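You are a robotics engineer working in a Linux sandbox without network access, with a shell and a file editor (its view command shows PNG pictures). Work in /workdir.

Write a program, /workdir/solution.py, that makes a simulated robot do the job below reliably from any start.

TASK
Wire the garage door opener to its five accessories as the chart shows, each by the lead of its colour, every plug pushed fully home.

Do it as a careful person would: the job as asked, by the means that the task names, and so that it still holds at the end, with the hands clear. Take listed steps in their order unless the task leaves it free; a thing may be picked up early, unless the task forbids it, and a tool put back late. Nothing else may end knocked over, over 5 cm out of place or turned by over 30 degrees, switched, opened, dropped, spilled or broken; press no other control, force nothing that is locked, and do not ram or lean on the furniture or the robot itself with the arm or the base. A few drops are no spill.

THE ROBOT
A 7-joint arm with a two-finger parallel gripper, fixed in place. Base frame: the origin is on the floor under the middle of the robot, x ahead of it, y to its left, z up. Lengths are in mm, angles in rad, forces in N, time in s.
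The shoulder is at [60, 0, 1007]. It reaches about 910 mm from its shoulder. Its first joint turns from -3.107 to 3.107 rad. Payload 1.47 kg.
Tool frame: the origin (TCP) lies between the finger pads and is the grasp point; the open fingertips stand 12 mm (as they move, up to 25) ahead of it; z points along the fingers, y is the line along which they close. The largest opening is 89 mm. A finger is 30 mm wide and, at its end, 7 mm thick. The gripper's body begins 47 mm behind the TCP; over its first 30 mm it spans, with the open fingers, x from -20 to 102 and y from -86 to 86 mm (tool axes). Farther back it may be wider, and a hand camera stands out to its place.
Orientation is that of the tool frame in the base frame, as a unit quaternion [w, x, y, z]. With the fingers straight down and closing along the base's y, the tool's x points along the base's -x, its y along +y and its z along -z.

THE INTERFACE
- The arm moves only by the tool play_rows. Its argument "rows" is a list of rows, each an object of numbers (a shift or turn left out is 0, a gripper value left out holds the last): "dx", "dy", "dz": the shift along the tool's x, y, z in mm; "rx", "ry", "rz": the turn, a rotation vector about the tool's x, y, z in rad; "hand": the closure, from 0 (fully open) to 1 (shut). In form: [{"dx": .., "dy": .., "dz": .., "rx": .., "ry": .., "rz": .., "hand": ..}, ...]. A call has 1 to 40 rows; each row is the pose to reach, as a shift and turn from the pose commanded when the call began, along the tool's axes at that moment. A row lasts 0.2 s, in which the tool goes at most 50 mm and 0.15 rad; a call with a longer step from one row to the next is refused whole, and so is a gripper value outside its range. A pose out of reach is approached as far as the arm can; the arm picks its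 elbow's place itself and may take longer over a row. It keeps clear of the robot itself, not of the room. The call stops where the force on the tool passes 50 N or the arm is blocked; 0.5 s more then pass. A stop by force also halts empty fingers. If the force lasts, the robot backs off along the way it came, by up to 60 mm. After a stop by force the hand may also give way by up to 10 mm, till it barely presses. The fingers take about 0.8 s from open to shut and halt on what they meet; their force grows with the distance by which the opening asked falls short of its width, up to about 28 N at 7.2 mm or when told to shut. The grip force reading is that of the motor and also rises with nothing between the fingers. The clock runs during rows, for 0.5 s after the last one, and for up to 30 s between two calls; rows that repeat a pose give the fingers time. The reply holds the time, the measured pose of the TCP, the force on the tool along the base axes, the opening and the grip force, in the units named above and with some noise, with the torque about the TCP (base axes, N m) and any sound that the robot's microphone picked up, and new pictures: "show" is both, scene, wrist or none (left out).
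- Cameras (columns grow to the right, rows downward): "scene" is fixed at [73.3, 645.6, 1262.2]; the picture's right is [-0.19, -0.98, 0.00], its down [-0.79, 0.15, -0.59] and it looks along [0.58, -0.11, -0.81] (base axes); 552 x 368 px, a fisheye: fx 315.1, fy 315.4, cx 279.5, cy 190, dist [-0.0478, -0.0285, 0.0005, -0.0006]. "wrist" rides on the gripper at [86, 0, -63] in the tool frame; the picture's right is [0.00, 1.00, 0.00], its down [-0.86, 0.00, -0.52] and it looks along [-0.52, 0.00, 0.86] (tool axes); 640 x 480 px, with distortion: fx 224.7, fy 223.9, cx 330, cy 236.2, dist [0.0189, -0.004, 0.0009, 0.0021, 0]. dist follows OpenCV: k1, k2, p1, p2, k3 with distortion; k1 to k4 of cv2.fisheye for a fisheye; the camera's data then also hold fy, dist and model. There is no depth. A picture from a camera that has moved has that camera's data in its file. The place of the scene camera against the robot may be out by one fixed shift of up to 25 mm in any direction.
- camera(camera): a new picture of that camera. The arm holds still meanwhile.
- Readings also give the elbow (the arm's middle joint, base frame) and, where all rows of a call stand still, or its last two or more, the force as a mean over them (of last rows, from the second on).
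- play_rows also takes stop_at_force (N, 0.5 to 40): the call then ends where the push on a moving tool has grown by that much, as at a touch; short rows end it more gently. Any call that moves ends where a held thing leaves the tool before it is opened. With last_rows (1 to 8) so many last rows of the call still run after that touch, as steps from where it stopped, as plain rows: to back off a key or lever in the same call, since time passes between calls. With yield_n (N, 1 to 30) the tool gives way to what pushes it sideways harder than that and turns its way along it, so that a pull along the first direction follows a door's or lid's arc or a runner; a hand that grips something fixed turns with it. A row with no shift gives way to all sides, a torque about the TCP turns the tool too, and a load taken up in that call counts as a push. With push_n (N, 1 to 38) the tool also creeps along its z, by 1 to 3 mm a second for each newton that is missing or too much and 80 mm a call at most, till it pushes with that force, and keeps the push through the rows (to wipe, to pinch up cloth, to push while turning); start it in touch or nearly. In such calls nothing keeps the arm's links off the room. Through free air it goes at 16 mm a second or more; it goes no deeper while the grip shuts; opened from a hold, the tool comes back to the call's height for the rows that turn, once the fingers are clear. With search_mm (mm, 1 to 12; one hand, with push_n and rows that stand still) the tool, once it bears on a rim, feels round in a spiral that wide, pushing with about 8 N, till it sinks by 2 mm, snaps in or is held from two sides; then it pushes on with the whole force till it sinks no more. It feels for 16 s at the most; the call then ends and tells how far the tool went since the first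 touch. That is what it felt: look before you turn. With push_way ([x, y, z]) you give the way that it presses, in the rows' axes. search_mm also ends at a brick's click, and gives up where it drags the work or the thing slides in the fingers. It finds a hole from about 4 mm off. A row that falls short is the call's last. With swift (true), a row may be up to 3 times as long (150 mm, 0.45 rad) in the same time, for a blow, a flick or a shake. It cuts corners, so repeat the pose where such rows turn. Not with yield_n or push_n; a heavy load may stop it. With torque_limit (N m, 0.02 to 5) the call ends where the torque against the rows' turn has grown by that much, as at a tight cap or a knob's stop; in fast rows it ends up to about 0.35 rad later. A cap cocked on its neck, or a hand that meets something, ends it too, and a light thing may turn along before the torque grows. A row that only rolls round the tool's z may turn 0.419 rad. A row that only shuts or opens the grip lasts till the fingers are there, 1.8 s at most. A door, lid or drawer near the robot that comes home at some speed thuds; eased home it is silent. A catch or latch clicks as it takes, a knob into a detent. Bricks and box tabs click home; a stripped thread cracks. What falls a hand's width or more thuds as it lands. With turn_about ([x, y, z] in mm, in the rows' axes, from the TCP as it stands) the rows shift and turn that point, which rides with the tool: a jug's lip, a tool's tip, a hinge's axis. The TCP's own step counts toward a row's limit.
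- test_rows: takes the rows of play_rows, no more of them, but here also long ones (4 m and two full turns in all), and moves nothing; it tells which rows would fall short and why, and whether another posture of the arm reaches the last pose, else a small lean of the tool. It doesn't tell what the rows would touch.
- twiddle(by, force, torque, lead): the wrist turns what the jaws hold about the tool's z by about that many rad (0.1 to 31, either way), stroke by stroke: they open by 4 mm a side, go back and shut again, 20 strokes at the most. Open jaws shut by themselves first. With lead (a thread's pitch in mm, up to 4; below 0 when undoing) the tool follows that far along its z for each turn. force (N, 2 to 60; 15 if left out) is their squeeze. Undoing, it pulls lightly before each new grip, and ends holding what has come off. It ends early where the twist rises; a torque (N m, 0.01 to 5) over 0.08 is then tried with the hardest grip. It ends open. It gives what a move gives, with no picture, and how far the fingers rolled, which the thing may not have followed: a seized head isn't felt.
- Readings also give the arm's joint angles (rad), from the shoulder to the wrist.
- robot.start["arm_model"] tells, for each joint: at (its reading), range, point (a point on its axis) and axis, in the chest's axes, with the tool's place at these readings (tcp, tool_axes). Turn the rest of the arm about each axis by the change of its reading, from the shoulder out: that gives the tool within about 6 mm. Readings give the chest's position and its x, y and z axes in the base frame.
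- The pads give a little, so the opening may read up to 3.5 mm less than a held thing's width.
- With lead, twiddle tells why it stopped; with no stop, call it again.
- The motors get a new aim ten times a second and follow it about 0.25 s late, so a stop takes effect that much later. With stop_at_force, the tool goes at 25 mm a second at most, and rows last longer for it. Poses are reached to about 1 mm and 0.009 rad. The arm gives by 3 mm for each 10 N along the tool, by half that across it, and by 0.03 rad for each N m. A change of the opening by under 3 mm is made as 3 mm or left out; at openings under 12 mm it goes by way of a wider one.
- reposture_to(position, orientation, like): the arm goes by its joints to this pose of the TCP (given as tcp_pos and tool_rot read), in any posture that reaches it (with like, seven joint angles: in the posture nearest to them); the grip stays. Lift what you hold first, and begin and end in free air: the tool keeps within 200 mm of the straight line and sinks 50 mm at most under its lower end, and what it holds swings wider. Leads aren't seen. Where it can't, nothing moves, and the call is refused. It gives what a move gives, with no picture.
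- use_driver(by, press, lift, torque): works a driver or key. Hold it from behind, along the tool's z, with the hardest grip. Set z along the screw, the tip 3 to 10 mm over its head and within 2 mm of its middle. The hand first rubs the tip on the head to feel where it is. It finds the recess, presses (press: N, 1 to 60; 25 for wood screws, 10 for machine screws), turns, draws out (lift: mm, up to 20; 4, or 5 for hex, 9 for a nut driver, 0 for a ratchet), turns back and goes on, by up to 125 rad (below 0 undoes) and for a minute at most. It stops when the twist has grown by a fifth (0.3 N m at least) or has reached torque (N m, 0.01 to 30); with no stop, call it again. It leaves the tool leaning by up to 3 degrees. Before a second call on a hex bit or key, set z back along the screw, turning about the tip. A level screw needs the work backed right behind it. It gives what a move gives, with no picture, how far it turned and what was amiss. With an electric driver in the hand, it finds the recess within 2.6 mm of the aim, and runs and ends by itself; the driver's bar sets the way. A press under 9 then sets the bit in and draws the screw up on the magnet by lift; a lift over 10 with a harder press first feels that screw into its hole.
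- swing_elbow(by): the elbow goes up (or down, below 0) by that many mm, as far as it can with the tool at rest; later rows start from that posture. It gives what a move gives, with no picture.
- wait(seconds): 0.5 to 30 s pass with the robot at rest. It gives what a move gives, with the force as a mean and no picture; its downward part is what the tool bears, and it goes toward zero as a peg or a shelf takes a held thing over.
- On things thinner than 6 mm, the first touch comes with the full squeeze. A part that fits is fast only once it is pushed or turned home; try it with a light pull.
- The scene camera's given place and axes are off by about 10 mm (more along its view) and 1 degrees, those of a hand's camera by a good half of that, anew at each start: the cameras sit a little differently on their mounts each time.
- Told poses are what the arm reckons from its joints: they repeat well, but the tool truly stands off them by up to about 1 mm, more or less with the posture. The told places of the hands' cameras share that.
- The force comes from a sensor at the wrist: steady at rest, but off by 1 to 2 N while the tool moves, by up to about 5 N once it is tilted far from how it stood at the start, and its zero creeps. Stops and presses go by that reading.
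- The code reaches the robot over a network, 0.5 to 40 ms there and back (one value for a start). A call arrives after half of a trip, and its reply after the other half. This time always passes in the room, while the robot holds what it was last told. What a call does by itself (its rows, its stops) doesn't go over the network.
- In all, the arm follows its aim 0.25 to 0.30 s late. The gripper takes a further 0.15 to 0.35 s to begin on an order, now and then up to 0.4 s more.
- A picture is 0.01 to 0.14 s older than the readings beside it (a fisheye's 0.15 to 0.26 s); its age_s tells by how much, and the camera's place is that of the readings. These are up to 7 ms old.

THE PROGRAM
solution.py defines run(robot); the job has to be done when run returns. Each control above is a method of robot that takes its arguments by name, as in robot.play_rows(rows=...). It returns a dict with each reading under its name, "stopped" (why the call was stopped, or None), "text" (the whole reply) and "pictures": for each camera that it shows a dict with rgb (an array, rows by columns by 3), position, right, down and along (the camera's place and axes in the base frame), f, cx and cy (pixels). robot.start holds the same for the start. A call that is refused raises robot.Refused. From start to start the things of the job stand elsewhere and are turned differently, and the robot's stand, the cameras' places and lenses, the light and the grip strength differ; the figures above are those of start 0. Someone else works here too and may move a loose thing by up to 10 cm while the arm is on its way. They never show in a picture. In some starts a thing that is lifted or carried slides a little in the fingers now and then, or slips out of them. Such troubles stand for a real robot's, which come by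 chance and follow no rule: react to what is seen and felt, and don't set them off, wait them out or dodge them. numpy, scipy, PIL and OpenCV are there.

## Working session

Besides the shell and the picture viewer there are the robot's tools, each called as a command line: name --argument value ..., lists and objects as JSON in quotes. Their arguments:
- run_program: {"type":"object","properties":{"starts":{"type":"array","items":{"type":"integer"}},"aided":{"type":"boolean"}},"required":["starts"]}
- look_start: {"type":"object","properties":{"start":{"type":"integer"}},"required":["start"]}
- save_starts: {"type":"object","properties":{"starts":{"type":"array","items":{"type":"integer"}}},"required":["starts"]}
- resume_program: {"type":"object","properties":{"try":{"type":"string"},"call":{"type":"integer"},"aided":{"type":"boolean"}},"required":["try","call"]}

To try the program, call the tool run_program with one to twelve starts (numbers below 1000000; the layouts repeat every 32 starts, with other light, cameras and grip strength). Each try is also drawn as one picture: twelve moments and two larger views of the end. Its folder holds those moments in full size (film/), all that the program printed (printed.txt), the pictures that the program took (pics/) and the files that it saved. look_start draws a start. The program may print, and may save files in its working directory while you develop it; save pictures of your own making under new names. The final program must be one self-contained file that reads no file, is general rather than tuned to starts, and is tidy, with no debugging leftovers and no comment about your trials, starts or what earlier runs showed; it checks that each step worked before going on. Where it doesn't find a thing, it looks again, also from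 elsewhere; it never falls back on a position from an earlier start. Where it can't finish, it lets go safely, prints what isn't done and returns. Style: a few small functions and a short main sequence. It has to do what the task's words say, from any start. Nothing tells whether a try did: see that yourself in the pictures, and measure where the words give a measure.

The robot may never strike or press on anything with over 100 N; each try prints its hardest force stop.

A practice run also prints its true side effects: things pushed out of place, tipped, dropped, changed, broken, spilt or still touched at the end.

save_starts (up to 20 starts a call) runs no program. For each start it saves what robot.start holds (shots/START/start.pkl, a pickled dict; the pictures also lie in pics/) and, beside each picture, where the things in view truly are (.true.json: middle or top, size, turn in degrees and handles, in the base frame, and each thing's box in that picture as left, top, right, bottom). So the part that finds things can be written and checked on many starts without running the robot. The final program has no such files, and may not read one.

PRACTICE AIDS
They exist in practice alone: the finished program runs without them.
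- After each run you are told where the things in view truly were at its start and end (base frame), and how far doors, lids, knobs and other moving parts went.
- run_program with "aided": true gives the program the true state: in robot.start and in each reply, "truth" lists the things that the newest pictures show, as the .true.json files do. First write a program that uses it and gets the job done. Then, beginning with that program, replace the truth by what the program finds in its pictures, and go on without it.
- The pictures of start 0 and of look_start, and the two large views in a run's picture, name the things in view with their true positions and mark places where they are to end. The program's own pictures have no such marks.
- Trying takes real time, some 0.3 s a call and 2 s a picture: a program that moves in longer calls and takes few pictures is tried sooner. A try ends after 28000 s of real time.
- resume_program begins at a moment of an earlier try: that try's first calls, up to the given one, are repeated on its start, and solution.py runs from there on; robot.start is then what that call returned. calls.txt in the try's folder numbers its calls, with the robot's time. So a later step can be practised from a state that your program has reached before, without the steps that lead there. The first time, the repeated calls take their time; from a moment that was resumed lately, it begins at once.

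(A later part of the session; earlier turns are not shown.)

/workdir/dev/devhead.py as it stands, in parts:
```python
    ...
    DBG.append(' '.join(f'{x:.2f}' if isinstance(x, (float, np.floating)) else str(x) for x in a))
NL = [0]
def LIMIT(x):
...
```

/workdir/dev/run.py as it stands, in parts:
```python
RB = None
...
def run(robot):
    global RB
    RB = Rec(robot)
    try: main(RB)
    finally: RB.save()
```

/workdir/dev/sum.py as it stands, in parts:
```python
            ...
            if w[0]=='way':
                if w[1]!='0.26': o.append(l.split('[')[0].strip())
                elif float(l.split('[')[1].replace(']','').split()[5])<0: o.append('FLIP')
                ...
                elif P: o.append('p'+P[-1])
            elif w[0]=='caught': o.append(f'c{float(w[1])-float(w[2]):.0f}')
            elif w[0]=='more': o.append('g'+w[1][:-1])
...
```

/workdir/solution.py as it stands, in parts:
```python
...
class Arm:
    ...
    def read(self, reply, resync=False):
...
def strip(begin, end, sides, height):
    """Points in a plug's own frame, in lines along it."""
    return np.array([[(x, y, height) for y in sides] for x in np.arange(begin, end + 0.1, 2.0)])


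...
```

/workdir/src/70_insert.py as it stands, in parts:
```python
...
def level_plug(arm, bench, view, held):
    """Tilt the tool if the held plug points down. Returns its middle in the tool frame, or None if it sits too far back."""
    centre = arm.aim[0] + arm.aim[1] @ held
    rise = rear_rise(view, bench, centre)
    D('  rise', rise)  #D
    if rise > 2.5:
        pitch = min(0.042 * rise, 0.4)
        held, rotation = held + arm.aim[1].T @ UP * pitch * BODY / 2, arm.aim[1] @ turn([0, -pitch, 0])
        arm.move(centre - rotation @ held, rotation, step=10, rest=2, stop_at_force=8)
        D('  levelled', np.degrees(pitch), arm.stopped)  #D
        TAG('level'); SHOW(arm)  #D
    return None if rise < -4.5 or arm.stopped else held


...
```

```bash
cd /workdir && python3 - <<'E'
def sub(f,a,b):
    s=open(f).read(); assert s.count(a)==1,(f,a,s.count(a)); open(f,'w').write(s.replace(a,b))
f='/workdir/dev/devhead.py'
s=open(f).read()
s=s[:s.index('NL = [0]')]+'''NL = [0, 0]
def LIMIT(x):
    NL[0] += 1; return 13 if 'press' in FORCED and NL[0] % 3 == 0 else x
def SKEWS(x):
    NL[1] += 1; return ((0.6, -0.3, 0.3, -0.6)[NL[1] // 3 % 4],) + x if 'skew' in FORCED and NL[1] % 3 == 2 else x
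def SHOW(arm): RB.camera(camera='wrist')
'''
open(f,'w').write(s)
s=open('/workdir/dev/run.py').read()
open('/workdir/dev/run.py','w').write("FORCED = ('press', 'skew')\n"+s)
f='/workdir/dev/sum.py'
sub(f,"if w[1]!='0.26': o.append(l.split('[')[0].strip())","if w[1]!='0.26' or float(w[2]): o.append(l.split('[')[0].strip())")
sub(f,"            elif w[0]=='caught'","            elif w[0]=='rise':\n                if abs(float(w[1]))>2: o.append(l.strip())\n            elif w[0]=='caught'")
sub('/workdir/src/70_insert.py','0.042 * rise','0.045 * rise')
E
sed -n 79,135p src/80_main.py; bash dev/mk.sh dev/run.py
python3 - <<'E'
# names used but never defined
import ast,builtins
t=ast.parse(open('/workdir/solution.py').read())
defs=set(dir(builtins))
for n in ast.walk(t):
    if isinstance(n,(ast.FunctionDef,ast.ClassDef)): defs.add(n.name)
    elif isinstance(n,ast.Name) and isinstance(n.ctx,ast.Store): defs.add(n.id)
    elif isinstance(n,ast.arg): defs.add(n.arg)
    elif isinstance(n,ast.alias): defs.add(n.asname or n.name)
    elif isinstance(n,ast.ExceptHandler): defs.add(n.name)
print({n.id for n in ast.walk(t) if isinstance(n,ast.Name)}-defs)
E
grep -n "let_go(\|grip_pose\|clutter(\|clears_devices" solution.py | cut -c1-110
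```

```text
def connect(arm, bench, sight, plug, name, filled):
    """One attempt to bring a plug home in a socket; if that fails, it is laid down. Tells whether it could be gripped."""
    second = any(socket in filled for socket in CHART[plug.colour])
    height = 110 if second else 75
    target = Plug(plug.colour, bench.sockets[name] - (STANDOFF + BODY / 2) * bench.ahead, bench.yaw)
    hold = pick(arm, bench, sight, plug, target, height)
    if hold is None:
        return False
    held, tilt = hold
    poses = route(bench, arm.aim, held, target, tilt, height)
    if carry(arm, poses):
        state = insert(arm, bench, name, held)
        if state:
            filled[name] = state
            let_go(arm, bench)
            return True
        arm.move(*poses[-1], step=10, stop_at_force=30)
    D('  putting back', arm.reply['stopped'], arm.width, arm.force)  #D
    TAG('back', plug.colour)  #D
    SHOW(arm)  #D
    if arm.width < 3:
        let_go(arm, bench)
    else:
        place = bench.locate(plug.centre)[1]
        lane = LANES[plug.colour] if second else (place - 30, place + 30)
        lay_down(arm, bench, held, clear_spot(sight, bench, plug, lane), tilt, height)
    return True


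def fill(arm, bench, name, filled):
    """Plug one end of a lead into a socket, and leave its other end in its lane. filled maps sockets to their states."""
    colour, place, parkings, misses = COLOURS[name], SOCKETS[name][0], 0, 0
    lane, side = LANES[colour], np.sign(sum(place - SOCKETS[socket][0] for socket in CHART[colour]))
    for _ in range(12):
        loose = sum(socket not in filled for socket in CHART[colour])
        if not loose or name in filled and parkings > 3:
            return
        sight, plugs = overview(arm, bench, colour, loose)
        if not plugs:
            return
        outward = side * sum(plug.left for plug in plugs)
        plugs.sort(key=lambda plug: -plug.centre @ outward)
        spare = bench.locate(plugs[-1].centre)[1]
        D('==', colour, name, 'call', CALL(), [(bench.locate(p.centre)[:2].round(), round(np.degrees(wrap(p.yaw - bench.yaw))), round(float(p.score), 2)) for p in plugs])  #D
        if name in filled and lane[0] - 6 < spare < lane[1] + 6:
            return
        parking = name in filled or len(plugs) == 2 and abs(spare - place) < 36 and parkings < 3
        plug = plugs[-1 if parking else 0]
        parkings += parking
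        if misses == 2:
            tug(arm, bench, sight, plug, lane)
            misses = 0
        elif park(arm, bench, sight, plug) if parking else connect(arm, bench, sight, plug, name, filled):
            misses = 0
        else:
            misses += 1

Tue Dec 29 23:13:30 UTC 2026
set()
513:    def clears_devices(self, shift=0):
518:    def clutter(self, sights, depth, shift=0):
544:        return (max(grip.clutter(sights, 15, shift) - 12, 0) + 0.3 * np.linalg.norm(shift)
546:    return min((shift for shift in shifts if not shift.any() or grip.clears_devices(shift)), key=cost)
600:def let_go(arm, bench):
636:    let_go(arm, bench)
645:            if grip.clears_devices():
647:                options.append((grip.clutter(sights, 24) + awkward, grip))
664:            let_go(arm, bench)
845:        if grip.clears_devices() and arm.prepare([above, grip.pose, *poses], bench.level + CLEAR):
872:    D('  clutter', grip.clutter([obstacles(*s, plug) for s in (sight, close)], 24), 'entry', entry @ plug.
874:        let_go(arm, bench)
906:            let_go(arm, bench)
913:        let_go(arm, bench)
978:                let_go(arm, bench)
1004:        let_go(arm, bench)
```

run_program --starts '[33,37,42,43,45,47,48,49,50,51,52,53]' --aided true

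```text
start 33: the program ran to its end; ended at 2052 s after 1100 calls; force stops 0; side effects: none; picture: runs/011_start33/film.png
truly, at the start (base frame, mm): yellow lead middle [-1.0, 563.0, 743.0]; yellow plug middle [97.0, 605.0, 747.0], turned -53.0 degrees; yellow plug middle [66.0, 647.0, 747.0], turned -53.0 degrees; blue lead middle [226.0, 324.0, 743.0]; blue plug middle [296.0, 406.0, 748.0], turned -54.0 degrees; blue plug middle [326.0, 363.0, 747.0], turned -55.0 degrees; white lead middle [200.0, 360.0, 744.0]; white plug middle [258.0, 452.0, 747.0], turned -17.0 degrees; white plug middle [208.0, 467.0, 747.0], turned -17.0 degrees; red lead middle [386.0, 185.0, 744.0]; red plug middle [395.0, 290.0, 747.0], turned -18.0 degrees; red plug middle [445.0, 274.0, 747.0], turned -18.0 degrees; green lead middle [434.0, 146.0, 744.0]; green plug middle [498.0, 234.0, 748.0], turned -48.0 degrees; green plug middle [529.0, 193.0, 747.0], turned -50.0 degrees
truly, at the end (base frame, mm): yellow lead middle [128.0, 547.0, 764.0]; yellow plug middle [270.0, 539.0, 790.0], turned -45.0 degrees; yellow plug middle [121.0, 687.0, 790.0], turned -44.0 degrees; blue lead middle [313.0, 377.0, 758.0]; blue plug middle [300.0, 507.0, 789.0], turned -47.0 degrees; blue plug middle [467.0, 341.0, 790.0], turned -47.0 degrees; white lead middle [173.0, 492.0, 759.0]; white plug middle [308.0, 483.0, 749.0], turned 25.0 degrees; white plug middle [192.0, 615.0, 790.0], turned -43.0 degrees; red lead middle [388.0, 296.0, 760.0]; red plug middle [364.0, 442.0, 790.0], turned -44.0 degrees; red plug middle [534.0, 271.0, 790.0], turned -48.0 degrees; green lead middle [445.0, 256.0, 767.0]; green plug middle [397.0, 412.0, 790.0], turned -45.0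 degrees; green plug middle [601.0, 208.0, 790.0], turned -46.0 degrees; wiring chart middle [340.0, 992.0, 873.0], turned -39.0 degrees
Not done: port 3 (empty)

start 37: the program ran to its end; ended at 1373 s after 754 calls; force stops 0; side effects: none; picture: runs/011_start37/film.png
truly, at the start (base frame, mm): yellow lead middle [433.0, 566.0, 743.0]; yellow plug middle [508.0, 488.0, 747.0], turned -123.0 degrees; yellow plug middle [536.0, 532.0, 747.0], turned -123.0 degrees; blue lead middle [429.0, 195.0, 744.0]; blue plug middle [519.0, 253.0, 747.0], turned -72.0 degrees; blue plug middle [535.0, 204.0, 747.0], turned -72.0 degrees; white lead middle [416.0, 330.0, 743.0]; white plug middle [520.0, 305.0, 747.0], turned -89.0 degrees; white plug middle [519.0, 357.0, 747.0], turned -89.0 degrees; red lead middle [402.0, 154.0, 743.0]; red plug middle [512.0, 152.0, 748.0], turned -97.0 degrees; red plug middle [491.0, 108.0, 747.0], turned -103.0 degrees; green lead middle [430.0, 43.0, 743.0]; green plug middle [534.0, 15.0, 747.0], turned -119.0 degrees; green plug middle [508.0, -31.0, 747.0], turned -119.0 degrees
truly, at the end (base frame, mm): yellow lead middle [478.0, 447.0, 776.0]; yellow plug middle [572.0, 340.0, 790.0], turned -90.0 degrees; yellow plug middle [572.0, 550.0, 790.0], turned -90.0 degrees; blue lead middle [478.0, 245.0, 765.0]; blue plug middle [571.0, 295.0, 790.0], turned -90.0 degrees; blue plug middle [567.0, 179.0, 765.0], turned -173.0 degrees; white lead middle [475.0, 349.0, 763.0]; white plug middle [571.0, 250.0, 790.0], turned -91.0 degrees; white plug middle [571.0, 450.0, 790.0], turned -89.0 degrees; red lead middle [485.0, 90.0, 760.0]; red plug middle [570.0, 205.0, 790.0], turned -90.0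 degrees; red plug middle [569.0, -36.0, 789.0], turned -92.0 degrees; green lead middle [494.0, 17.0, 770.0]; green plug middle [572.0, 160.0, 790.0], turned -90.0 degrees; green plug middle [572.0, -128.0, 790.0], turned -91.0 degrees
Not done: entry keypad (empty)

start 42: the program ran to its end; ended at 1322 s after 703 calls; force stops 0; side effects: none; picture: runs/011_start42/film.png
truly, at the start (base frame, mm): yellow lead middle [-7.0, 543.0, 743.0]; yellow plug middle [80.0, 606.0, 747.0], turned -40.0 degrees; yellow plug middle [40.0, 639.0, 747.0], turned -40.0 degrees; blue lead middle [237.0, 350.0, 744.0]; blue plug middle [226.0, 457.0, 747.0], turned -8.0 degrees; blue plug middle [277.0, 450.0, 747.0], turned -8.0 degrees; white lead middle [116.0, 409.0, 743.0]; white plug middle [165.0, 504.0, 747.0], turned -13.0 degrees; white plug middle [115.0, 516.0, 747.0], turned -13.0 degrees; red lead middle [248.0, 284.0, 743.0]; red plug middle [304.0, 373.0, 747.0], turned -46.0 degrees; red plug middle [339.0, 336.0, 747.0], turned -46.0 degrees; green lead middle [381.0, 151.0, 743.0]; green plug middle [464.0, 220.0, 747.0], turned -64.0 degrees; green plug middle [486.0, 173.0, 747.0], turned -64.0 degrees
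truly, at the end (base frame, mm): yellow lead middle [127.0, 547.0, 765.0]; yellow plug middle [270.0, 539.0, 790.0], turned -45.0 degrees; yellow plug middle [121.0, 687.0, 790.0], turned -45.0 degrees; blue lead middle [324.0, 357.0, 764.0]; blue plug middle [301.0, 506.0, 790.0], turned -43.0 degrees; white lead middle [195.0, 478.0, 763.0]; white plug middle [333.0, 475.0, 790.0], turned -46.0 degrees; white plug middle [192.0, 616.0, 790.0], turned -43.0 degrees; wiring chart middle [407.0, 938.0, 873.0], turned -61.0 degrees
All ten plugs are home.

start 43: the program ran to its end; ended at 1087 s after 571 calls; force stops 0; side effects: none; picture: runs/011_start43/film.png
truly, at the start (base frame, mm): yellow lead middle [396.0, 467.0, 743.0]; yellow plug middle [503.0, 454.0, 747.0], turned -83.0 degrees; yellow plug middle [496.0, 505.0, 747.0], turned -83.0 degrees; blue lead middle [410.0, 71.0, 744.0]; blue plug middle [503.0, 123.0, 747.0], turned -74.0 degrees; blue plug middle [518.0, 73.0, 748.0], turned -77.0 degrees; white lead middle [396.0, 306.0, 743.0]; white plug middle [499.0, 278.0, 747.0], turned -91.0 degrees; white plug middle [500.0, 330.0, 747.0], turned -91.0 degrees; red lead middle [411.0, -2.0, 744.0]; red plug middle [515.0, 11.0, 747.0], turned -96.0 degrees; red plug middle [510.0, -41.0, 747.0], turned -96.0 degrees; green lead middle [389.0, -156.0, 743.0]; green plug middle [474.0, -89.0, 747.0], turned -65.0 degrees; green plug middle [495.0, -136.0, 747.0], turned -65.0 degrees
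truly, at the end (base frame, mm): yellow lead middle [477.0, 345.0, 765.0]; yellow plug middle [572.0, 240.0, 790.0], turned -90.0 degrees; yellow plug middle [572.0, 450.0, 790.0], turned -90.0 degrees; blue lead middle [482.0, 76.0, 761.0]; blue plug middle [571.0, 194.0, 790.0], turned -88.0 degrees; blue plug middle [571.0, -40.0, 790.0], turned -90.0 degrees; white lead middle [477.0, 251.0, 763.0]; white plug middle [571.0, 150.0, 790.0], turned -90.0 degrees; white plug middle [572.0, 350.0, 790.0], turned -90.0 degrees; red lead middle [486.0, -9.0, 761.0]; red plug middle [569.0, 104.0, 789.0], turned -87.0 degrees; red plug middle [570.0, -137.0, 790.0], turned -91.0 degrees; green lead middle [493.0, -84.0, 771.0]; green plug middle [572.0, 60.0, 790.0], turned -90.0 degrees; green plug middle [572.0, -228.0, 790.0], turned -91.0 degrees; wiring chart middle [853.0, 385.0, 873.0], turned -80.0 degrees
All ten plugs are home.

start 45: the program ran to its end; ended at 1015 s after 540 calls; force stops 0; side effects: none; picture: runs/011_start45/film.png
truly, at the start (base frame, mm): yellow lead middle [393.0, 465.0, 743.0]; yellow plug middle [501.0, 454.0, 747.0], turned -84.0 degrees; yellow plug middle [494.0, 506.0, 747.0], turned -82.0 degrees; blue lead middle [395.0, 244.0, 743.0]; blue plug middle [496.0, 278.0, 747.0], turned -84.0 degrees; blue plug middle [501.0, 227.0, 747.0], turned -85.0 degrees; white lead middle [389.0, 420.0, 745.0]; white plug middle [468.0, 349.0, 747.0], turned -116.0 degrees; white plug middle [495.0, 393.0, 748.0], turned -118.0 degrees; red lead middle [422.0, 127.0, 743.0]; red plug middle [526.0, 110.0, 747.0], turned -113.0 degrees; red plug middle [505.0, 63.0, 747.0], turned -114.0 degrees; green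 lead middle [374.0, -184.0, 743.0]; green plug middle [442.0, -101.0, 747.0], turned -53.0 degrees; green plug middle [473.0, -143.0, 747.0], turned -54.0 degrees
truly, at the end (base frame, mm): yellow lead middle [475.0, 400.0, 771.0]; yellow plug middle [572.0, 290.0, 789.0], turned -90.0 degrees; yellow plug middle [572.0, 500.0, 790.0], turned -90.0 degrees; blue lead middle [482.0, 128.0, 761.0]; blue plug middle [571.0, 245.0, 790.0], turned -89.0 degrees; blue plug middle [571.0, 10.0, 790.0], turned -90.0 degrees; white lead middle [481.0, 316.0, 763.0]; white plug middle [571.0, 200.0, 790.0], turned -91.0 degrees; white plug middle [571.0, 400.0, 790.0], turned -92.0 degrees; red lead middle [484.0, 35.0, 760.0]; red plug middle [570.0, 155.0, 790.0], turned -90.0 degrees; red plug middle [569.0, -87.0, 789.0], turned -91.0 degrees; green lead middle [494.0, -34.0, 771.0]; green plug middle [572.0, 110.0, 790.0], turned -90.0 degrees; green plug middle [572.0, -178.0, 790.0], turned -90.0 degrees; wiring chart middle [942.0, 543.0, 873.0], turned -76.0 degrees
All ten plugs are home.

start 47: the program ran to its end; ended at 2065 s after 1086 calls; force stops 1, the hardest at 50 N; side effects: none; picture: runs/011_start47/film.png
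truly, at the start (base frame, mm): yellow lead middle [18.0, 561.0, 743.0]; yellow plug middle [124.0, 578.0, 747.0], turned -67.0 degrees; yellow plug middle [104.0, 626.0, 747.0], turned -67.0 degrees; blue lead middle [200.0, 369.0, 744.0]; blue plug middle [278.0, 455.0, 748.0], turned -50.0 degrees; blue plug middle [288.0, 408.0, 747.0], turned -48.0 degrees; white lead middle [264.0, 413.0, 744.0]; white plug middle [308.0, 509.0, 747.0], turned -7.0 degrees; white plug middle [255.0, 521.0, 747.0], turned -12.0 degrees; red lead middle [342.0, 342.0, 745.0]; red plug middle [352.0, 447.0, 747.0], turned -19.0 degrees; red plug middle [400.0, 430.0, 747.0], turned -21.0 degrees; green lead middle [518.0, 171.0, 743.0]; green plug middle [569.0, 266.0, 747.0], turned -42.0 degrees; green plug middle [607.0, 231.0, 747.0], turned -42.0 degrees
truly, at the end (base frame, mm): yellow lead middle [162.0, 584.0, 762.0]; yellow plug middle [305.0, 574.0, 790.0], turned -45.0 degrees; yellow plug middle [157.0, 722.0, 790.0], turned -44.0 degrees; blue lead middle [345.0, 421.0, 769.0]; blue plug middle [336.0, 542.0, 790.0], turned -47.0 degrees; blue plug middle [502.0, 376.0, 790.0], turned -47.0 degrees; white lead middle [283.0, 537.0, 768.0]; white plug middle [368.0, 510.0, 790.0], turned -45.0 degrees; white plug middle [227.0, 651.0, 790.0], turned -43.0 degrees; red lead middle [426.0, 338.0, 760.0]; red plug middle [399.0, 477.0, 789.0], turned -45.0 degrees; red plug middle [570.0, 306.0, 790.0], turned -46.0 degrees; green lead middle [480.0, 291.0, 767.0]; green plug middle [432.0, 447.0, 790.0], turned -45.0 degrees; green plug middle [636.0, 244.0, 790.0], turned -46.0 degrees; wiring chart middle [429.0, 1026.0, 873.0], turned -50.0 degrees
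All ten plugs are home.

start 48: the program ran to its end; ended at 1546 s after 757 calls; force stops 0; side effects: none; picture: runs/011_start48/film.png
truly, at the start (base frame, mm): yellow lead middle [72.0, 519.0, 743.0]; yellow plug middle [140.0, 603.0, 748.0], turned -26.0 degrees; yellow plug middle [93.0, 625.0, 747.0], turned -25.0 degrees; blue lead middle [181.0, 334.0, 744.0]; blue plug middle [261.0, 409.0, 747.0], turned -60.0 degrees; blue plug middle [282.0, 362.0, 747.0], turned -61.0 degrees; white lead middle [144.0, 459.0, 744.0]; white plug middle [249.0, 489.0, 747.0], turned -59.0 degrees; white plug middle [219.0, 532.0, 747.0], turned -62.0 degrees; red lead middle [237.0, 250.0, 743.0]; red plug middle [323.0, 310.0, 747.0], turned -70.0 degrees; red plug middle [342.0, 261.0, 747.0], turned -70.0 degrees; green lead middle [328.0, 141.0, 743.0]; green plug middle [392.0, 228.0, 747.0], turned -50.0 degrees; green plug middle [425.0, 188.0, 747.0], turned -50.0 degrees
truly, at the end (base frame, mm): yellow lead middle [128.0, 548.0, 764.0]; yellow plug middle [270.0, 539.0, 790.0], turned -45.0 degrees; yellow plug middle [121.0, 687.0, 790.0], turned -45.0 degrees; blue lead middle [325.0, 357.0, 763.0]; blue plug middle [302.0, 506.0, 790.0], turned -43.0 degrees; blue plug middle [467.0, 341.0, 790.0], turned -47.0 degrees; white lead middle [195.0, 478.0, 763.0]; white plug middle [333.0, 475.0, 790.0], turned -46.0 degrees; white plug middle [192.0, 616.0, 790.0], turned -44.0 degrees; red lead middle [395.0, 334.0, 774.0]; red plug middle [364.0, 442.0, 789.0], turned 47.0 degrees; red plug middle [534.0, 271.0, 790.0], turned -46.0 degrees; green lead middle [443.0, 255.0, 770.0]; green plug middle [397.0, 412.0,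 790.0], turned -45.0 degrees; green plug middle [601.0, 208.0, 790.0], turned -46.0 degrees; wiring chart middle [407.0, 921.0, 873.0], turned -46.0 degrees
All ten plugs are home.

start 49: the program ran to its end; ended at 1397 s after 736 calls; force stops 0; side effects: none; picture: runs/011_start49/film.png
truly, at the start (base frame, mm): yellow lead middle [422.0, 538.0, 743.0]; yellow plug middle [526.0, 511.0, 747.0], turned -90.0 degrees; yellow plug middle [527.0, 563.0, 747.0], turned -90.0 degrees; blue lead middle [430.0, 287.0, 743.0]; blue plug middle [540.0, 280.0, 747.0], turned -115.0 degrees; blue plug middle [519.0, 233.0, 747.0], turned -115.0 degrees; white lead middle [374.0, 368.0, 742.0]; white plug middle [448.0, 291.0, 747.0], turned -122.0 degrees; white plug middle [476.0, 335.0, 747.0], turned -122.0 degrees; red lead middle [481.0, 130.0, 743.0]; red plug middle [579.0, 169.0, 747.0], turned -82.0 degrees; red plug middle [585.0, 118.0, 747.0], turned -83.0 degrees; green lead middle [426.0, -72.0, 743.0]; green plug middle [529.0, -103.0, 747.0], turned -121.0 degrees; green plug middle [503.0, -148.0, 747.0], turned -121.0 degrees
truly, at the end (base frame, mm): yellow lead middle [527.0, 398.0, 764.0]; yellow plug middle [622.0, 290.0, 790.0], turned -90.0 degrees; yellow plug middle [622.0, 500.0, 790.0], turned -89.0 degrees; blue lead middle [542.0, 146.0, 762.0]; blue plug middle [621.0, 245.0, 790.0], turned -92.0 degrees; blue plug middle [621.0, 11.0, 790.0], turned -92.0 degrees; white lead middle [526.0, 303.0, 763.0]; white plug middle [622.0, 200.0, 790.0], turned -90.0 degrees; white plug middle [621.0, 399.0, 790.0], turned -89.0 degrees; red lead middle [533.0, 30.0, 759.0]; red plug middle [619.0, 155.0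, 789.0], turned -89.0 degrees; red plug middle [619.0, -87.0, 789.0], turned -92.0 degrees; green lead middle [544.0, -34.0, 771.0]; green plug middle [622.0, 110.0, 790.0], turned -90.0 degrees; green plug middle [622.0, -178.0, 790.0], turned -91.0 degrees; wiring chart middle [908.0, 445.0, 873.0], turned -69.0 degrees
All ten plugs are home.

start 50: the program ran to its end; ended at 869 s after 445 calls; force stops 0; side effects: none; picture: runs/011_start50/film.png
truly, at the start (base frame, mm): yellow lead middle [4.0, 611.0, 743.0]; yellow plug middle [112.0, 614.0, 747.0], turned -75.0 degrees; yellow plug middle [98.0, 664.0, 747.0], turned -75.0 degrees; blue lead middle [259.0, 345.0, 743.0]; blue plug middle [307.0, 441.0, 747.0], turned -36.0 degrees; blue plug middle [344.0, 409.0, 747.0], turned -41.0 degrees; white lead middle [140.0, 389.0, 743.0]; white plug middle [218.0, 464.0, 747.0], turned -36.0 degrees; white plug middle [173.0, 490.0, 747.0], turned -27.0 degrees; red lead middle [333.0, 235.0, 743.0]; red plug middle [343.0, 340.0, 747.0], turned -19.0 degrees; red plug middle [391.0, 321.0, 747.0], turned -20.0 degrees; green lead middle [421.0, 195.0, 744.0]; green plug middle [479.0, 286.0, 747.0], turned -45.0 degrees; green plug middle [514.0, 249.0, 747.0], turned -47.0 degrees
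truly, at the end (base frame, mm): yellow lead middle [163.0, 511.0, 765.0]; yellow plug middle [305.0, 504.0, 790.0], turned -45.0 degrees; yellow plug middle [156.0, 651.0, 790.0], turned -44.0 degrees; blue lead middle [356.0, 325.0, 762.0]; blue plug middle [337.0, 471.0, 790.0], turned -44.0 degrees; blue plug middle [503.0, 305.0, 790.0], turned -45.0 degrees; white lead middle [230.0, 443.0, 763.0]; white plug middle [368.0, 440.0, 790.0], turned -46.0 degrees; white plug middle [227.0, 581.0, 790.0], turned -44.0 degrees; red lead middle [423.0, 261.0, 761.0]; red plug middle [399.0, 406.0, 790.0], turned -44.0 degrees; red plug middle [569.0, 235.0, 790.0], turned -47.0 degrees; green lead middle [479.0, 219.0, 771.0]; green plug middle [433.0, 376.0, 790.0], turned -45.0 degrees; green plug middle [636.0, 173.0, 790.0], turned -46.0 degrees; wiring chart middle [378.0, 950.0, 873.0], turned -65.0 degrees
All ten plugs are home.

start 51: the program ran to its end; ended at 910 s after 448 calls; force stops 0; side effects: none; picture: runs/011_start51/film.png
truly, at the start (base frame, mm): yellow lead middle [48.0, 539.0, 743.0]; yellow plug middle [128.0, 612.0, 747.0], turned -31.0 degrees; yellow plug middle [84.0, 640.0, 747.0], turned -33.0 degrees; blue lead middle [298.0, 360.0, 743.0]; blue plug middle [351.0, 453.0, 747.0], turned -44.0 degrees; blue plug middle [389.0, 417.0, 747.0], turned -44.0 degrees; white lead middle [126.0, 491.0, 744.0]; white plug middle [233.0, 514.0, 747.0], turned -61.0 degrees; white plug middle [206.0, 560.0, 747.0], turned -65.0 degrees; red lead middle [271.0, 274.0, 744.0]; red plug middle [330.0, 362.0, 747.0], turned -48.0 degrees; red plug middle [365.0, 323.0, 747.0], turned -49.0 degrees; green lead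 middle [494.0, 188.0, 743.0]; green plug middle [580.0, 253.0, 747.0], turned -67.0 degrees; green plug middle [600.0, 205.0, 747.0], turned -67.0 degrees
truly, at the end (base frame, mm): yellow lead middle [164.0, 581.0, 765.0]; yellow plug middle [305.0, 574.0, 790.0], turned -45.0 degrees; yellow plug middle [157.0, 722.0, 790.0], turned -44.0 degrees; blue lead middle [357.0, 396.0, 762.0]; blue plug middle [337.0, 542.0, 790.0], turned -44.0 degrees; blue plug middle [503.0, 376.0, 790.0], turned -45.0 degrees; white lead middle [230.0, 514.0, 763.0]; white plug middle [368.0, 510.0, 790.0], turned -45.0 degrees; white plug middle [227.0, 652.0, 790.0], turned -44.0 degrees; red lead middle [424.0, 331.0, 761.0]; red plug middle [399.0, 477.0, 790.0], turned -44.0 degrees; red plug middle [570.0, 306.0, 790.0], turned -46.0 degrees; green lead middle [479.0, 290.0, 771.0]; green plug middle [433.0, 447.0, 790.0], turned -45.0 degrees; green plug middle [636.0, 244.0, 790.0], turned -46.0 degrees; wiring chart middle [305.0, 1065.0, 873.0], turned -41.0 degrees
All ten plugs are home.

start 52: the program ran to its end; ended at 1001 s after 525 calls; force stops 0; side effects: none; picture: runs/011_start52/film.png
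truly, at the start (base frame, mm): yellow lead middle [359.0, 453.0, 743.0]; yellow plug middle [465.0, 469.0, 747.0], turned -68.0 degrees; yellow plug middle [446.0, 517.0, 747.0], turned -68.0 degrees; blue lead middle [387.0, 269.0, 744.0]; blue plug middle [490.0, 314.0, 747.0], turned -81.0 degrees; blue plug middle [499.0, 263.0, 747.0], turned -81.0 degrees; white lead middle [305.0, 371.0, 743.0]; white plug middle [405.0, 329.0, 747.0], turned -99.0 degrees; white plug middle [412.0, 380.0, 748.0], turned -99.0 degrees; red lead middle [370.0, 188.0, 743.0]; red plug middle [476.0, 191.0, 747.0], turned -102.0 degrees; red plug middle [464.0, 140.0, 747.0], turned -103.0 degrees; green lead middle [332.0, 51.0, 743.0]; green plug middle [432.0, 13.0, 747.0], turned -125.0 degrees; green plug middle [402.0, -30.0, 747.0], turned -125.0 degrees
truly, at the end (base frame, mm): yellow lead middle [478.0, 445.0, 764.0]; yellow plug middle [572.0, 340.0, 790.0], turned -89.0 degrees; yellow plug middle [572.0, 550.0, 790.0], turned -90.0 degrees; blue lead middle [479.0, 178.0, 762.0]; blue plug middle [571.0, 294.0, 790.0], turned -89.0 degrees; white lead middle [476.0, 351.0, 763.0]; white plug middle [571.0, 250.0, 790.0], turned -91.0 degrees; white plug middle [571.0, 449.0, 790.0], turned -89.0 degrees; red lead middle [483.0, 84.0, 761.0]; red plug middle [569.0, 205.0, 789.0], turned -90.0 degrees; green lead middle [493.0, 16.0, 772.0]; green plug middle [572.0, 160.0, 790.0], turned -90.0 degrees; wiring chart middle [908.0, 674.0, 873.0], turned -85.0 degrees
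All ten plugs are home.

start 53: the program ran to its end; ended at 1426 s after 719 calls; force stops 0; side effects: none; picture: runs/011_start53/film.png
truly, at the start (base frame, mm): yellow lead middle [16.0, 560.0, 743.0]; yellow plug middle [106.0, 619.0, 747.0], turned -43.0 degrees; yellow plug middle [68.0, 654.0, 747.0], turned -43.0 degrees; blue lead middle [250.0, 314.0, 743.0]; blue plug middle [287.0, 415.0, 747.0], turned -34.0 degrees; blue plug middle [330.0, 386.0, 747.0], turned -34.0 degrees; white lead middle [135.0, 499.0, 743.0]; white plug middle [241.0, 514.0, 747.0], turned -68.0 degrees; white plug middle [222.0, 562.0, 747.0], turned -68.0 degrees; red lead middle [398.0, 264.0, 743.0]; red plug middle [401.0, 369.0, 747.0], turned -16.0 degrees; red plug middle [451.0, 355.0, 747.0], turned -15.0 degrees; green lead middle [457.0, 194.0, 744.0]; green plug middle [472.0, 303.0, 748.0], turned -20.0 degrees; green plug middle [521.0, 280.0, 747.0], turned -24.0 degrees
truly, at the end (base frame, mm): yellow lead middle [164.0, 583.0, 763.0]; yellow plug middle [305.0, 574.0, 790.0], turned -45.0 degrees; yellow plug middle [157.0, 723.0, 790.0], turned -45.0 degrees; blue lead middle [357.0, 396.0, 761.0]; blue plug middle [337.0, 542.0, 790.0], turned -44.0 degrees; blue plug middle [503.0, 376.0, 790.0], turned -46.0 degrees; white lead middle [219.0, 551.0, 768.0]; white plug middle [368.0, 511.0, 790.0], turned -47.0 degrees; white plug middle [227.0, 652.0, 790.0], turned -45.0 degrees; red lead middle [424.0, 331.0, 761.0]; red plug middle [399.0, 477.0, 790.0], turned -44.0 degrees; red plug middle [570.0, 306.0, 790.0], turned -46.0 degrees; green lead middle [479.0, 290.0, 772.0]; green plug middle [433.0, 447.0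, 790.0], turned -45.0 degrees; green plug middle [636.0, 244.0, 790.0], turned -46.0 degrees; wiring chart middle [350.0, 1016.0, 873.0], turned -25.0 degrees
All ten plugs are home.
```

```bash
cd /workdir && python3 dev/sum.py 'runs/011_start3*' 'runs/011_start47' -bad | cut -c1-230
```

```text
##### runs/011_start33
green beam receiver #57  66,-286,-1,0.89 | park at [ 90. -331.] | way 0.26 0.60 | touch -1.59 | note 69 {'taken': ''} | laid
red backup battery #79  75,-222,26,0.97, 98,-176,28,0.98 | note 91 {'taken': ''} | T0.7,0.2,-0.9,0,90 | rise 2.10 | p5.6:13,-1,-3 | SEARCH 3.24[-17.2 -0.0 -0.3] | max14 OK | g0.9
white wall control #119 107,82,28,0.97,82,36,26,0.98 | REFUSED reposture_to it found no way there; nothing moved | REFUSED reposture_to it found no way there; nothing moved | REFUSED reposture_to it found no way there; nothing mov
white wall control #178 66,23,-19,0.98 | park at [90. 95.] | way 0.26 -0.30 | cl108 e20,-0:0 s0.98 | note 188 {'taken': ''} | laid
red port 4 #263  98,-176,35,0.97 | way 0.26 -0.30 | note 275 {'taken': ''} | T1.5,0.8,-0.1,0,90 | p7.2:15,1,-2 | SEARCH 6.17[-20.1 -0.3 -0.7] | c6 | max20 OK | g1.1
white wall control #306 31,76,-21,0.71 | park at [ 90. 125.] | weak close view [] 0.56 | cl0 e0,0:0 s0.71 | note 316 {'taken': ''} | laid
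blue entry keypad #326  76,-11,-23,0.82 | FLIP | note 338 {'taken': ''} | T0.5,-0.3,-0.9,0,90 | p7.7:4,0,-1 | p5.4:13,-0,-3 | c5 | note 357 {'taken': ''} | max24 OK | pressed -1.41 | g-1.4
yellow beam sender #377  81,310,-6,0.99, 88,259,-7,0.99 | way 0.26 -0.60 | cl4 e0,0:0 s1.00 | touch -1.54 | note 387 {'taken': ''} | T3.4,0.2,-0.8,-1,90 | rise 2.60 | levelled 6.70 False | note 391 {'taken': ''} | p12.0:11,4,1 | S
white port 3 #422 47,27,-15,0.76 | weak close view [0.5] 0.50 | cl104 e0,-25:0 s0.76 | note 429 {'taken': ''} | w 0.00
white port 3 #435 91,36,10,0.59 | FLIP | weak close view [0.05] 0.04
white port 3 #443 26,14,158,0.59 | no tug 0
white port 3 #445 27,14,161,0.59 | way None None
white port 3 #447 26,14,161,0.58 | way None None
white port 3 #449 28,15,158,0.59 | no tug 0
white port 3 #451 27,14,161,0.59 | way None None
white port 3 #453 27,14,162,0.59 | way None None
white port 3 #455 28,15,157,0.59 | no tug 0
white port 3 #457 27,14,162,0.59 | way None None
white port 3 #459 27,14,161,0.59 | way None None
white port 3 #461 26,14,159,0.59 | no tug 0
green port 5 #492  57,-307,-28,0.73 | FLIP | cl116 e30,0:4 s0.98 | touch 9.62 | snag [ 45.24 -315.64 47.25] [ 0. -1.5 0. ] stopped in row 1: the force on the tool changed by | note 505 {'taken': ''}
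green port 5 #510  57,-306,-30,0.68 | FLIP | cl68 e20,0:4 s0.96 | touch 5.33 | note 523 {'taken': ''} | T-2.9,-0.3,2.5,0,76 | rise 6.60 | levelled 17.02 False | note 528 {'taken': ''} | p7.6:8,-0,-2 | p3.8:15,1,-3 | c5 | note 545 
final False | port 3 0.60 22.73 10.21
white wall control #592 25,16,160,0.67 | park at [ 90. 155.] | way None None
white wall control #596 26,14,158,0.59 | park at [ 90. 155.] | way None None
white wall control #598 26,14,161,0.59 | no tug 0
white wall control #600 25,14,158,0.58 | park at [ 90. 155.] | way None None
white wall control #602 26,14,161,0.58 | park at [ 90. 155.] | way None None
white wall control #606 86,36,8,0.56 | park at [150. 95.] | weak close view [-0.01] -0.06
white wall control #610 24,13,-19,0.63 | note 619 {'taken': ''} | tug [154. 61.] cost 86.69 touch -0.08 w 2.70 | tugged False | snag [206.62 90.33 150.35] [ 1.7 4. -2. ] stopped in row 7: the force on the tool changed by | note 62
white wall control #627 105,24,-53,0.73 | park at [ 90. 155.] | cl116 e20,-0:0 s0.77 | note 638 {'taken': ''} | w 21.30 | w 21.30 | snag [114.56 39.12 86.35] [ 0.2 0.4 -0.2] stopped in row 5: the force on the tool changed by | not
white port 3 #647 109,39,-55,0.68 | way 0.26 -0.30 | cl100 e30,-0:8 s0.68 | touch 2.19 | note 656 {'taken': ''} | T-10.6,2.3,6.3,-90,95 | rise -3.90 | p4.5:-0,0,-0 | p-4.0:34,0,-1 | c1 | putting back None 14.80 [-0.1 0.2 -0.6] | n
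white port 3 #693  82,152,-12,0.97 | note 703 {'taken': ''} | T0.6,-1.9,-1.,45,90 | p12.6:12,1,-3 | SEARCH 12.81[-26.8 1.7 5.7] | c4 | p-3.8:35,-0,-1 | c3 | note 743 {'taken': ''} | p-4.9:-0,0,0 | pressed -4.92
final False | port 3 0.28 9.23 -19.15
white wall control #787 28,18,-17,0.56 | park at [110. 95.] | weak close view [] 0.27 | cl280 e-10,-25:4 s0.56 | note 796 {'taken': ''} | w 0.00
white wall control #804 30,28,168,0.62 | park at [ 90. 148.] | way None None
white wall control #810 30,29,168,0.61 | no tug 0
white wall control #816 29,29,167,0.58 | park at [ 90. 148.] | way None None
white wall control #824 28,18,-18,0.55 | park at [110. 95.] | weak close view [] 0.32 | cl292 e-10,-25:4 s0.55 | note 833 {'taken': ''} | w 0.00
white wall control #841 31,28,164,0.74 | park at [ 90. 148.] | way None None
white wall control #847 31,28,163,0.75 | no tug 0
white wall control #853 30,27,168,0.59 | park at [ 90. 148.] | way None None
white port 3 #857 34,16,-23,0.61 | weak close view [] 0.28 | cl132 e-30,-0:12 s0.61 | touch 4.33 | note 868 {'taken': ''} | w 2.30
white port 3 #874 45,30,-24,0.72 | way 0.26 0.60 | cl232 e-30,0:0 s0.65 | touch -1.81 | note 887 {'taken': ''} | putting back stopped in row 3: the force on the tool changed by as much as was asked; the commanded pose now l | note
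white port 3 #898 39,25,-9,0.67 | weak close view [] 0.50 | cl64 e0,-25:0 s0.67 | note 905 {'taken': ''} | w 0.00
white port 3 #909 37,25,-13,0.78 | weak close view [] 0.57 | cl204 e0,-25:0 s0.78 | note 916 {'taken': ''} | w 0.00
white port 3 #920 36,25,-16,0.71 | note 929 {'taken': ''} | tug [140. 61.] cost 43.54 touch -0.30 w 2.30 | tugged False
white port 3 #934 103,24,-50,0.75 | way 0.26 -0.30 | cl180 e20,-0:8 s0.92 | note 943 {'taken': ''} | T-0.7,2.5,-2.,-95,100 | rise 6.85 | levelled 17.66 False | note 948 {'taken': ''} | p7.4:5,-0,2 | p7.3:19,2,-3 | c2 | putting bac
white port 3 #966  75,157,-3,0.96 | note 976 {'taken': ''} | note 977 {'heard': 'thud', 'stopped in row 8': 'the held thing left the tool; the commanded pose is now the me | putting back stopped in row 8: the held thing left the t
white port 3 #982  29,189,13,0.77 | cl376 e-50,-0:4 s0.78 | note 993 {'taken': ''} | w 16.00 | T4.2,-2.4,-0.2,-33,90 | rise -8.15 | putting back None 16.00 [ 0.04 0.46 -0.85] | note 998 {'taken': ''} | laid
white port 3 #1004 154,79,-67,0.98 | way 0.26 0.30 | note 1014 {'taken': ''} | T1.2,-0.3,-0.7,18,90 | p14.0:12,1,-3 | SEARCH 14.09[-28.0 -8.5 7.6] | c3 | p-3.5:35,0,-2 | c3 | note 1061 {'taken': ''} | p-4.8:0,0,-0 | pressed -4.83
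final False | port 3 -0.11 6.78 -7.3
##### runs/011_start37
green beam receiver #46  49,-245,28,0.93 | park at [ 90. -328.] | way 0.26 -0.60 | touch -1.53 | note 58 {'taken': ''} | laid
red backup battery #68  91,-143,-14,0.74, 71,-99,-6,0.98 | FLIP | note 80 {'taken': ''} | T0.2,0.1,-0.2,-1,90 | rise 2.60 | levelled 6.70 False | note 84 {'taken': ''} | p6.7:12,0,-3 | SEARCH 5.45[-19.4 -0.4 -0.2] | max23 OK | g0.
white wall control #111  68,107,1,0.85,64,56,0,0.98 | note 121 {'taken': ''} | T-2.,-0.1,-1.3,0,90 | p7.9:7,2,-1 | p4.0:14,3,-2 | c8 | note 143 {'taken': ''} | max25 OK | pressed -0.59 | g-0.5
white wall control #165 61,60,-31,0.98 | park at [ 90. 125.] | way 0.26 -0.30 | note 175 {'taken': ''} | laid
blue port 2 #213  49,-48,36,0.92 | park at [90. -3.] | FLIP | note 224 {'taken': ''} | laid!
red port 4 #238 108,-15,78,0.8 | way 0.26 -0.30 | cl188 e-40,-0:4 s0.72 | note 251 {'taken': ''} | nohole | T0.4,-0.6,0.1,0,86 | rise 3.60 | levelled 9.28 False | note 256 {'taken': ''} | p7.3:11,2,-2 | SEARCH 5.15[-19.1 -0.5 1.1]
yellow beam sender #297  50,282,-31,0.99, 78,238,-33,1.0 | note 307 {'taken': ''} | T0.1,-0.1,-1.,0,90 | rise 2.10 | p7.4:7,0,-0 | p6.3:14,4,-2 | c8 | note 326 {'taken': ''} | max29 OK | pressed -0.36 | g-0.4
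white port 3 #353  84,125,-21,0.99 | note 361 {'taken': ''} | T-0.9,-0.,-0.8,0,90 | p11.9:14,1,-3 | SEARCH 1.40[-15.4 -0.4 -1.1] | max9 OK | g-1.3
yellow port 1 #381  79,237,-28,0.97 | way 0.26 -0.60 | touch -1.22 | note 391 {'taken': ''} | T7.5,-0.6,-1.1,-1,90 | rise 7.60 | levelled 19.60 False | note 395 {'taken': ''} | SEARCH 16.71[-30.7 -0.3 -11.8 ] | c6 | p-4.4:30,1,1 |
green port 5 #448  78,-323,10,0.96 | FLIP | note 460 {'taken': ''} | T0.5,-0.3,-0.9,0,94 | p7.4:10,1,-1 | p7.1:14,2,-2 | c6 | note 479 {'taken': ''} | max25 OK | pressed -0.61 | g-0.6
final False | entry keypad -0.08 -1.45 29.23 | port 1 -0.26 15.14 1.46
yellow beam sender #552 32,70,-86,0.69 | park at [ 90. 230.] | way None None
yellow beam sender #554 31,70,-85,0.69 | park at [ 90. 230.] | way None None
yellow beam sender #556 32,70,-88,0.67 | note 565 {'taken': ''} | tug [ 62. 118.] cost 8.61 touch 0.02 w 3.60 | tugged False
yellow beam sender #570 126,160,-78,0.66 | park at [110. 233.] | cl64 e-50,0:12 s0.74 | note 581 {'taken': ''} | w 0.00
yellow port 1 #585 119,120,-75,0.72 | cl80 e30,-0:4 s0.72 | note 596 {'taken': ''} | w 2.70
yellow port 1 #600 128,153,-74,0.72 | way 0.26 -0.30 | cl0 e0,0:0 s0.72 | note 608 {'taken': ''} | w 18.40 | nohole | T-4.9,-2.9,9.4,89,111 | p5.5:0,-0,0 | p-3.6:25,-1,5 | c1 | putting back None 14.80 [ 0.7 -0.2 -0.6] | note 640 {
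final False | entry keypad -0.69 -3.51 3.08
final False | entry keypad -0.71 -11.48 7.26 | port 3 0.80 2.92 0.94
##### runs/011_start47
green beam receiver #58  46,-314,4,0.94 | park at [ 130. -338.] | way 0.26 -0.60 | cl4 e0,0:4 s1.00 | touch -1.58 | note 69 {'taken': ''} | laid
red backup battery #109  70,-34,42,0.99 | park at [ 90. -182.] | cl52 e0,-25:0 s1.00 | note 118 {'taken': ''} | laid
white wall control #129 102,66,70,0.98, 52,-103,25,0.98 | way 0.26 -0.60 | touch -1.54 | note 139 {'taken': ''} | T-0.2,-0.4,-0.7,0,90 | rise 3.10 | levelled 7.99 False | note 143 {'taken': ''} | p6.9:11,1,-1 | p6.9:15,2,-2 | c8 |
white wall control #180  21,-84,137,0.68 | park at [150. 95.] | way None None
white wall control #182  21,-84,136,0.68 | park at [150. 95.] | way None None
white wall control #184  21,-84,136,0.69 | no tug 0
white wall control #186  21,-84,136,0.68 | park at [150. 95.] | way None None
blue port 2 #188 83,84,-48,1.0,108,13,-55,0.84 | park at [90. 3.] | cl108 e30,0:0 s0.90 | note 201 {'taken': ''} | laid
red port 4 #256  59,-54,-28,0.92 | cl56 e0,0:44 s0.83 | note 267 {'stopped in row 1': 'the force on the tool passed its limit at 50 N (the readings are from after the | note 268 {'taken': ''} | T-0.9,-0.9,-0.8,0,90 | p5.5:11,0,-3 
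blue entry keypad #307 82,-5,-14,0.84 | FLIP | cl76 e20,0:4 s0.73 | note 320 {'taken': ''} | T-7.6,0.4,-0.8,0,90 | p4.2:1,-1,0 | p-2.9:14,-0,-2 | c5 | note 341 {'taken': ''} | max18 OK | pressed -0.96 | g-1.1
yellow beam sender #359 119,269,-20,0.99,138,221,-21,0.99 | note 369 {'taken': ''} | T-0.4,-0.1,-0.5,0,90 | rise 3.35 | levelled 8.64 False | note 373 {'taken': ''} | p9.7:13,3,-1 | SEARCH 7.29[-21.2 0.0 0.0] | max27 OK | g-0.4
white port 3 #418 116,13,101,0.55 | way 0.26 -0.60 | weak close view [0.3] 0.26 | cl168 e10,-40:12 s0.55 | note 427 {'taken': ''} | w 4.80
white port 3 #447  24,-22,36,0.47 | way 0.26 -0.60 | weak close view [] 0.05
white port 3 #463  25,-23,34,0.59 | note 474 {'taken': ''} | tug [118. 17.] cost 226.44 touch -1.22 w 3.20 | tugged True | snag [116.34 39.4 88.52] [ 2.8 0.4 -2. ] stopped in row 4: the force on the tool changed by | note 478 {'ta
white port 3 #496  21,-27,61,0.43 | way None None
white port 3 #514  19,-27,61,0.46 | way None None
white port 3 #532  20,-27,61,0.46 | note 543 {'taken': ''} | tug [116. 25.] cost 156.71 touch 0.15 w 3.20 | tugged True | REFUSED reposture_to it found no way there; nothing moved
white port 3 #563  23,-24,-125,0.5 | way None None
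white port 3 #581  23,-22,46,0.49 | way None None
white port 3 #599  23,-24,-127,0.51 | note 610 {'taken': ''} | tug [83. 73.] cost 1080.16 touch 0.24 w 0.00
white port 3 #628  22,-23,-126,0.5 | way None None | REFUSED reposture_to it found no way there; nothing moved
white port 3 #647  23,-24,-126,0.53 | way None None
white port 3 #665 113,27,119,0.5 | note 676 {'taken': ''} | tug [96. -9.] cost 545.38 touch 6.98 w 1.20 | tugged True
green port 5 #714  113,-327,35,0.97 | way 0.26 0.60 | touch -1.55 | note 726 {'taken': ''} | T4.9,0.,-1.1,0,90 | rise 6.10 | levelled 15.73 False | note 730 {'taken': ''} | SEARCH 15.57[-29.5 0.3 -4.8] | c3 | p15.5:18,-1,-1 | c3 |
final False | port 5 -0.65 1.87 0.51 | port 3 -0.31 16.79 16.48
white wall control #829 163,80,34,0.65 | park at [150. 103.] | way 0.26 -0.60 | cl24 e0,0:20 s0.68 | touch 4.07 | note 839 {'taken': ''} | laid!
white wall control #847 109,52,-49,0.62 | park at [ 90. 148.] | weak close view [0.39] 0.39 | cl164 e60,0:16 s0.62 | note 857 {'taken': ''} | w 2.40 | snag [106.08 47.25 59.02] [ 4. 0.1 -1.1] stopped in row 2: the force on the too
white port 3 #874 166,105,93,0.97 | FLIP | cl0 e0,0:0 s0.71 | note 884 {'taken': ''} | nohole | T-5.1,-3.1,3.1,92,103 | rise 8.35 | levelled 21.53 False | note 888 {'taken': ''} | p5.6:3,0,0 | p-4.2:22,0,5 | c0 | putting back None
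white port 3 #920 145,106,38,0.94 | way 0.26 0.30 | cl72 e-40,0:4 s0.79 | note 933 {'taken': ''} | w 4.00
white port 3 #939 124,132,55,0.75 | FLIP | cl396 e-40,0:0 s0.68 | note 952 {'taken': ''} | w 4.00
white port 3 #962 74,44,-71,0.58 | note 971 {'taken': ''} | tug [141. 122.] cost 418.91 touch 7.44 w 2.80 | tugged False
green port 5 #1007  91,-327,-7,0.98 | way 0.26 0.30 | note 1019 {'taken': ''} | T-0.7,-0.,0.2,0,88 | rise 3.10 | levelled 7.99 False | note 1023 {'taken': ''} | p9.4:12,-0,-2 | SEARCH 6.38[-20.3 0.4 -0.8] | p6.4:14,-2,-0 | c4 | no
```

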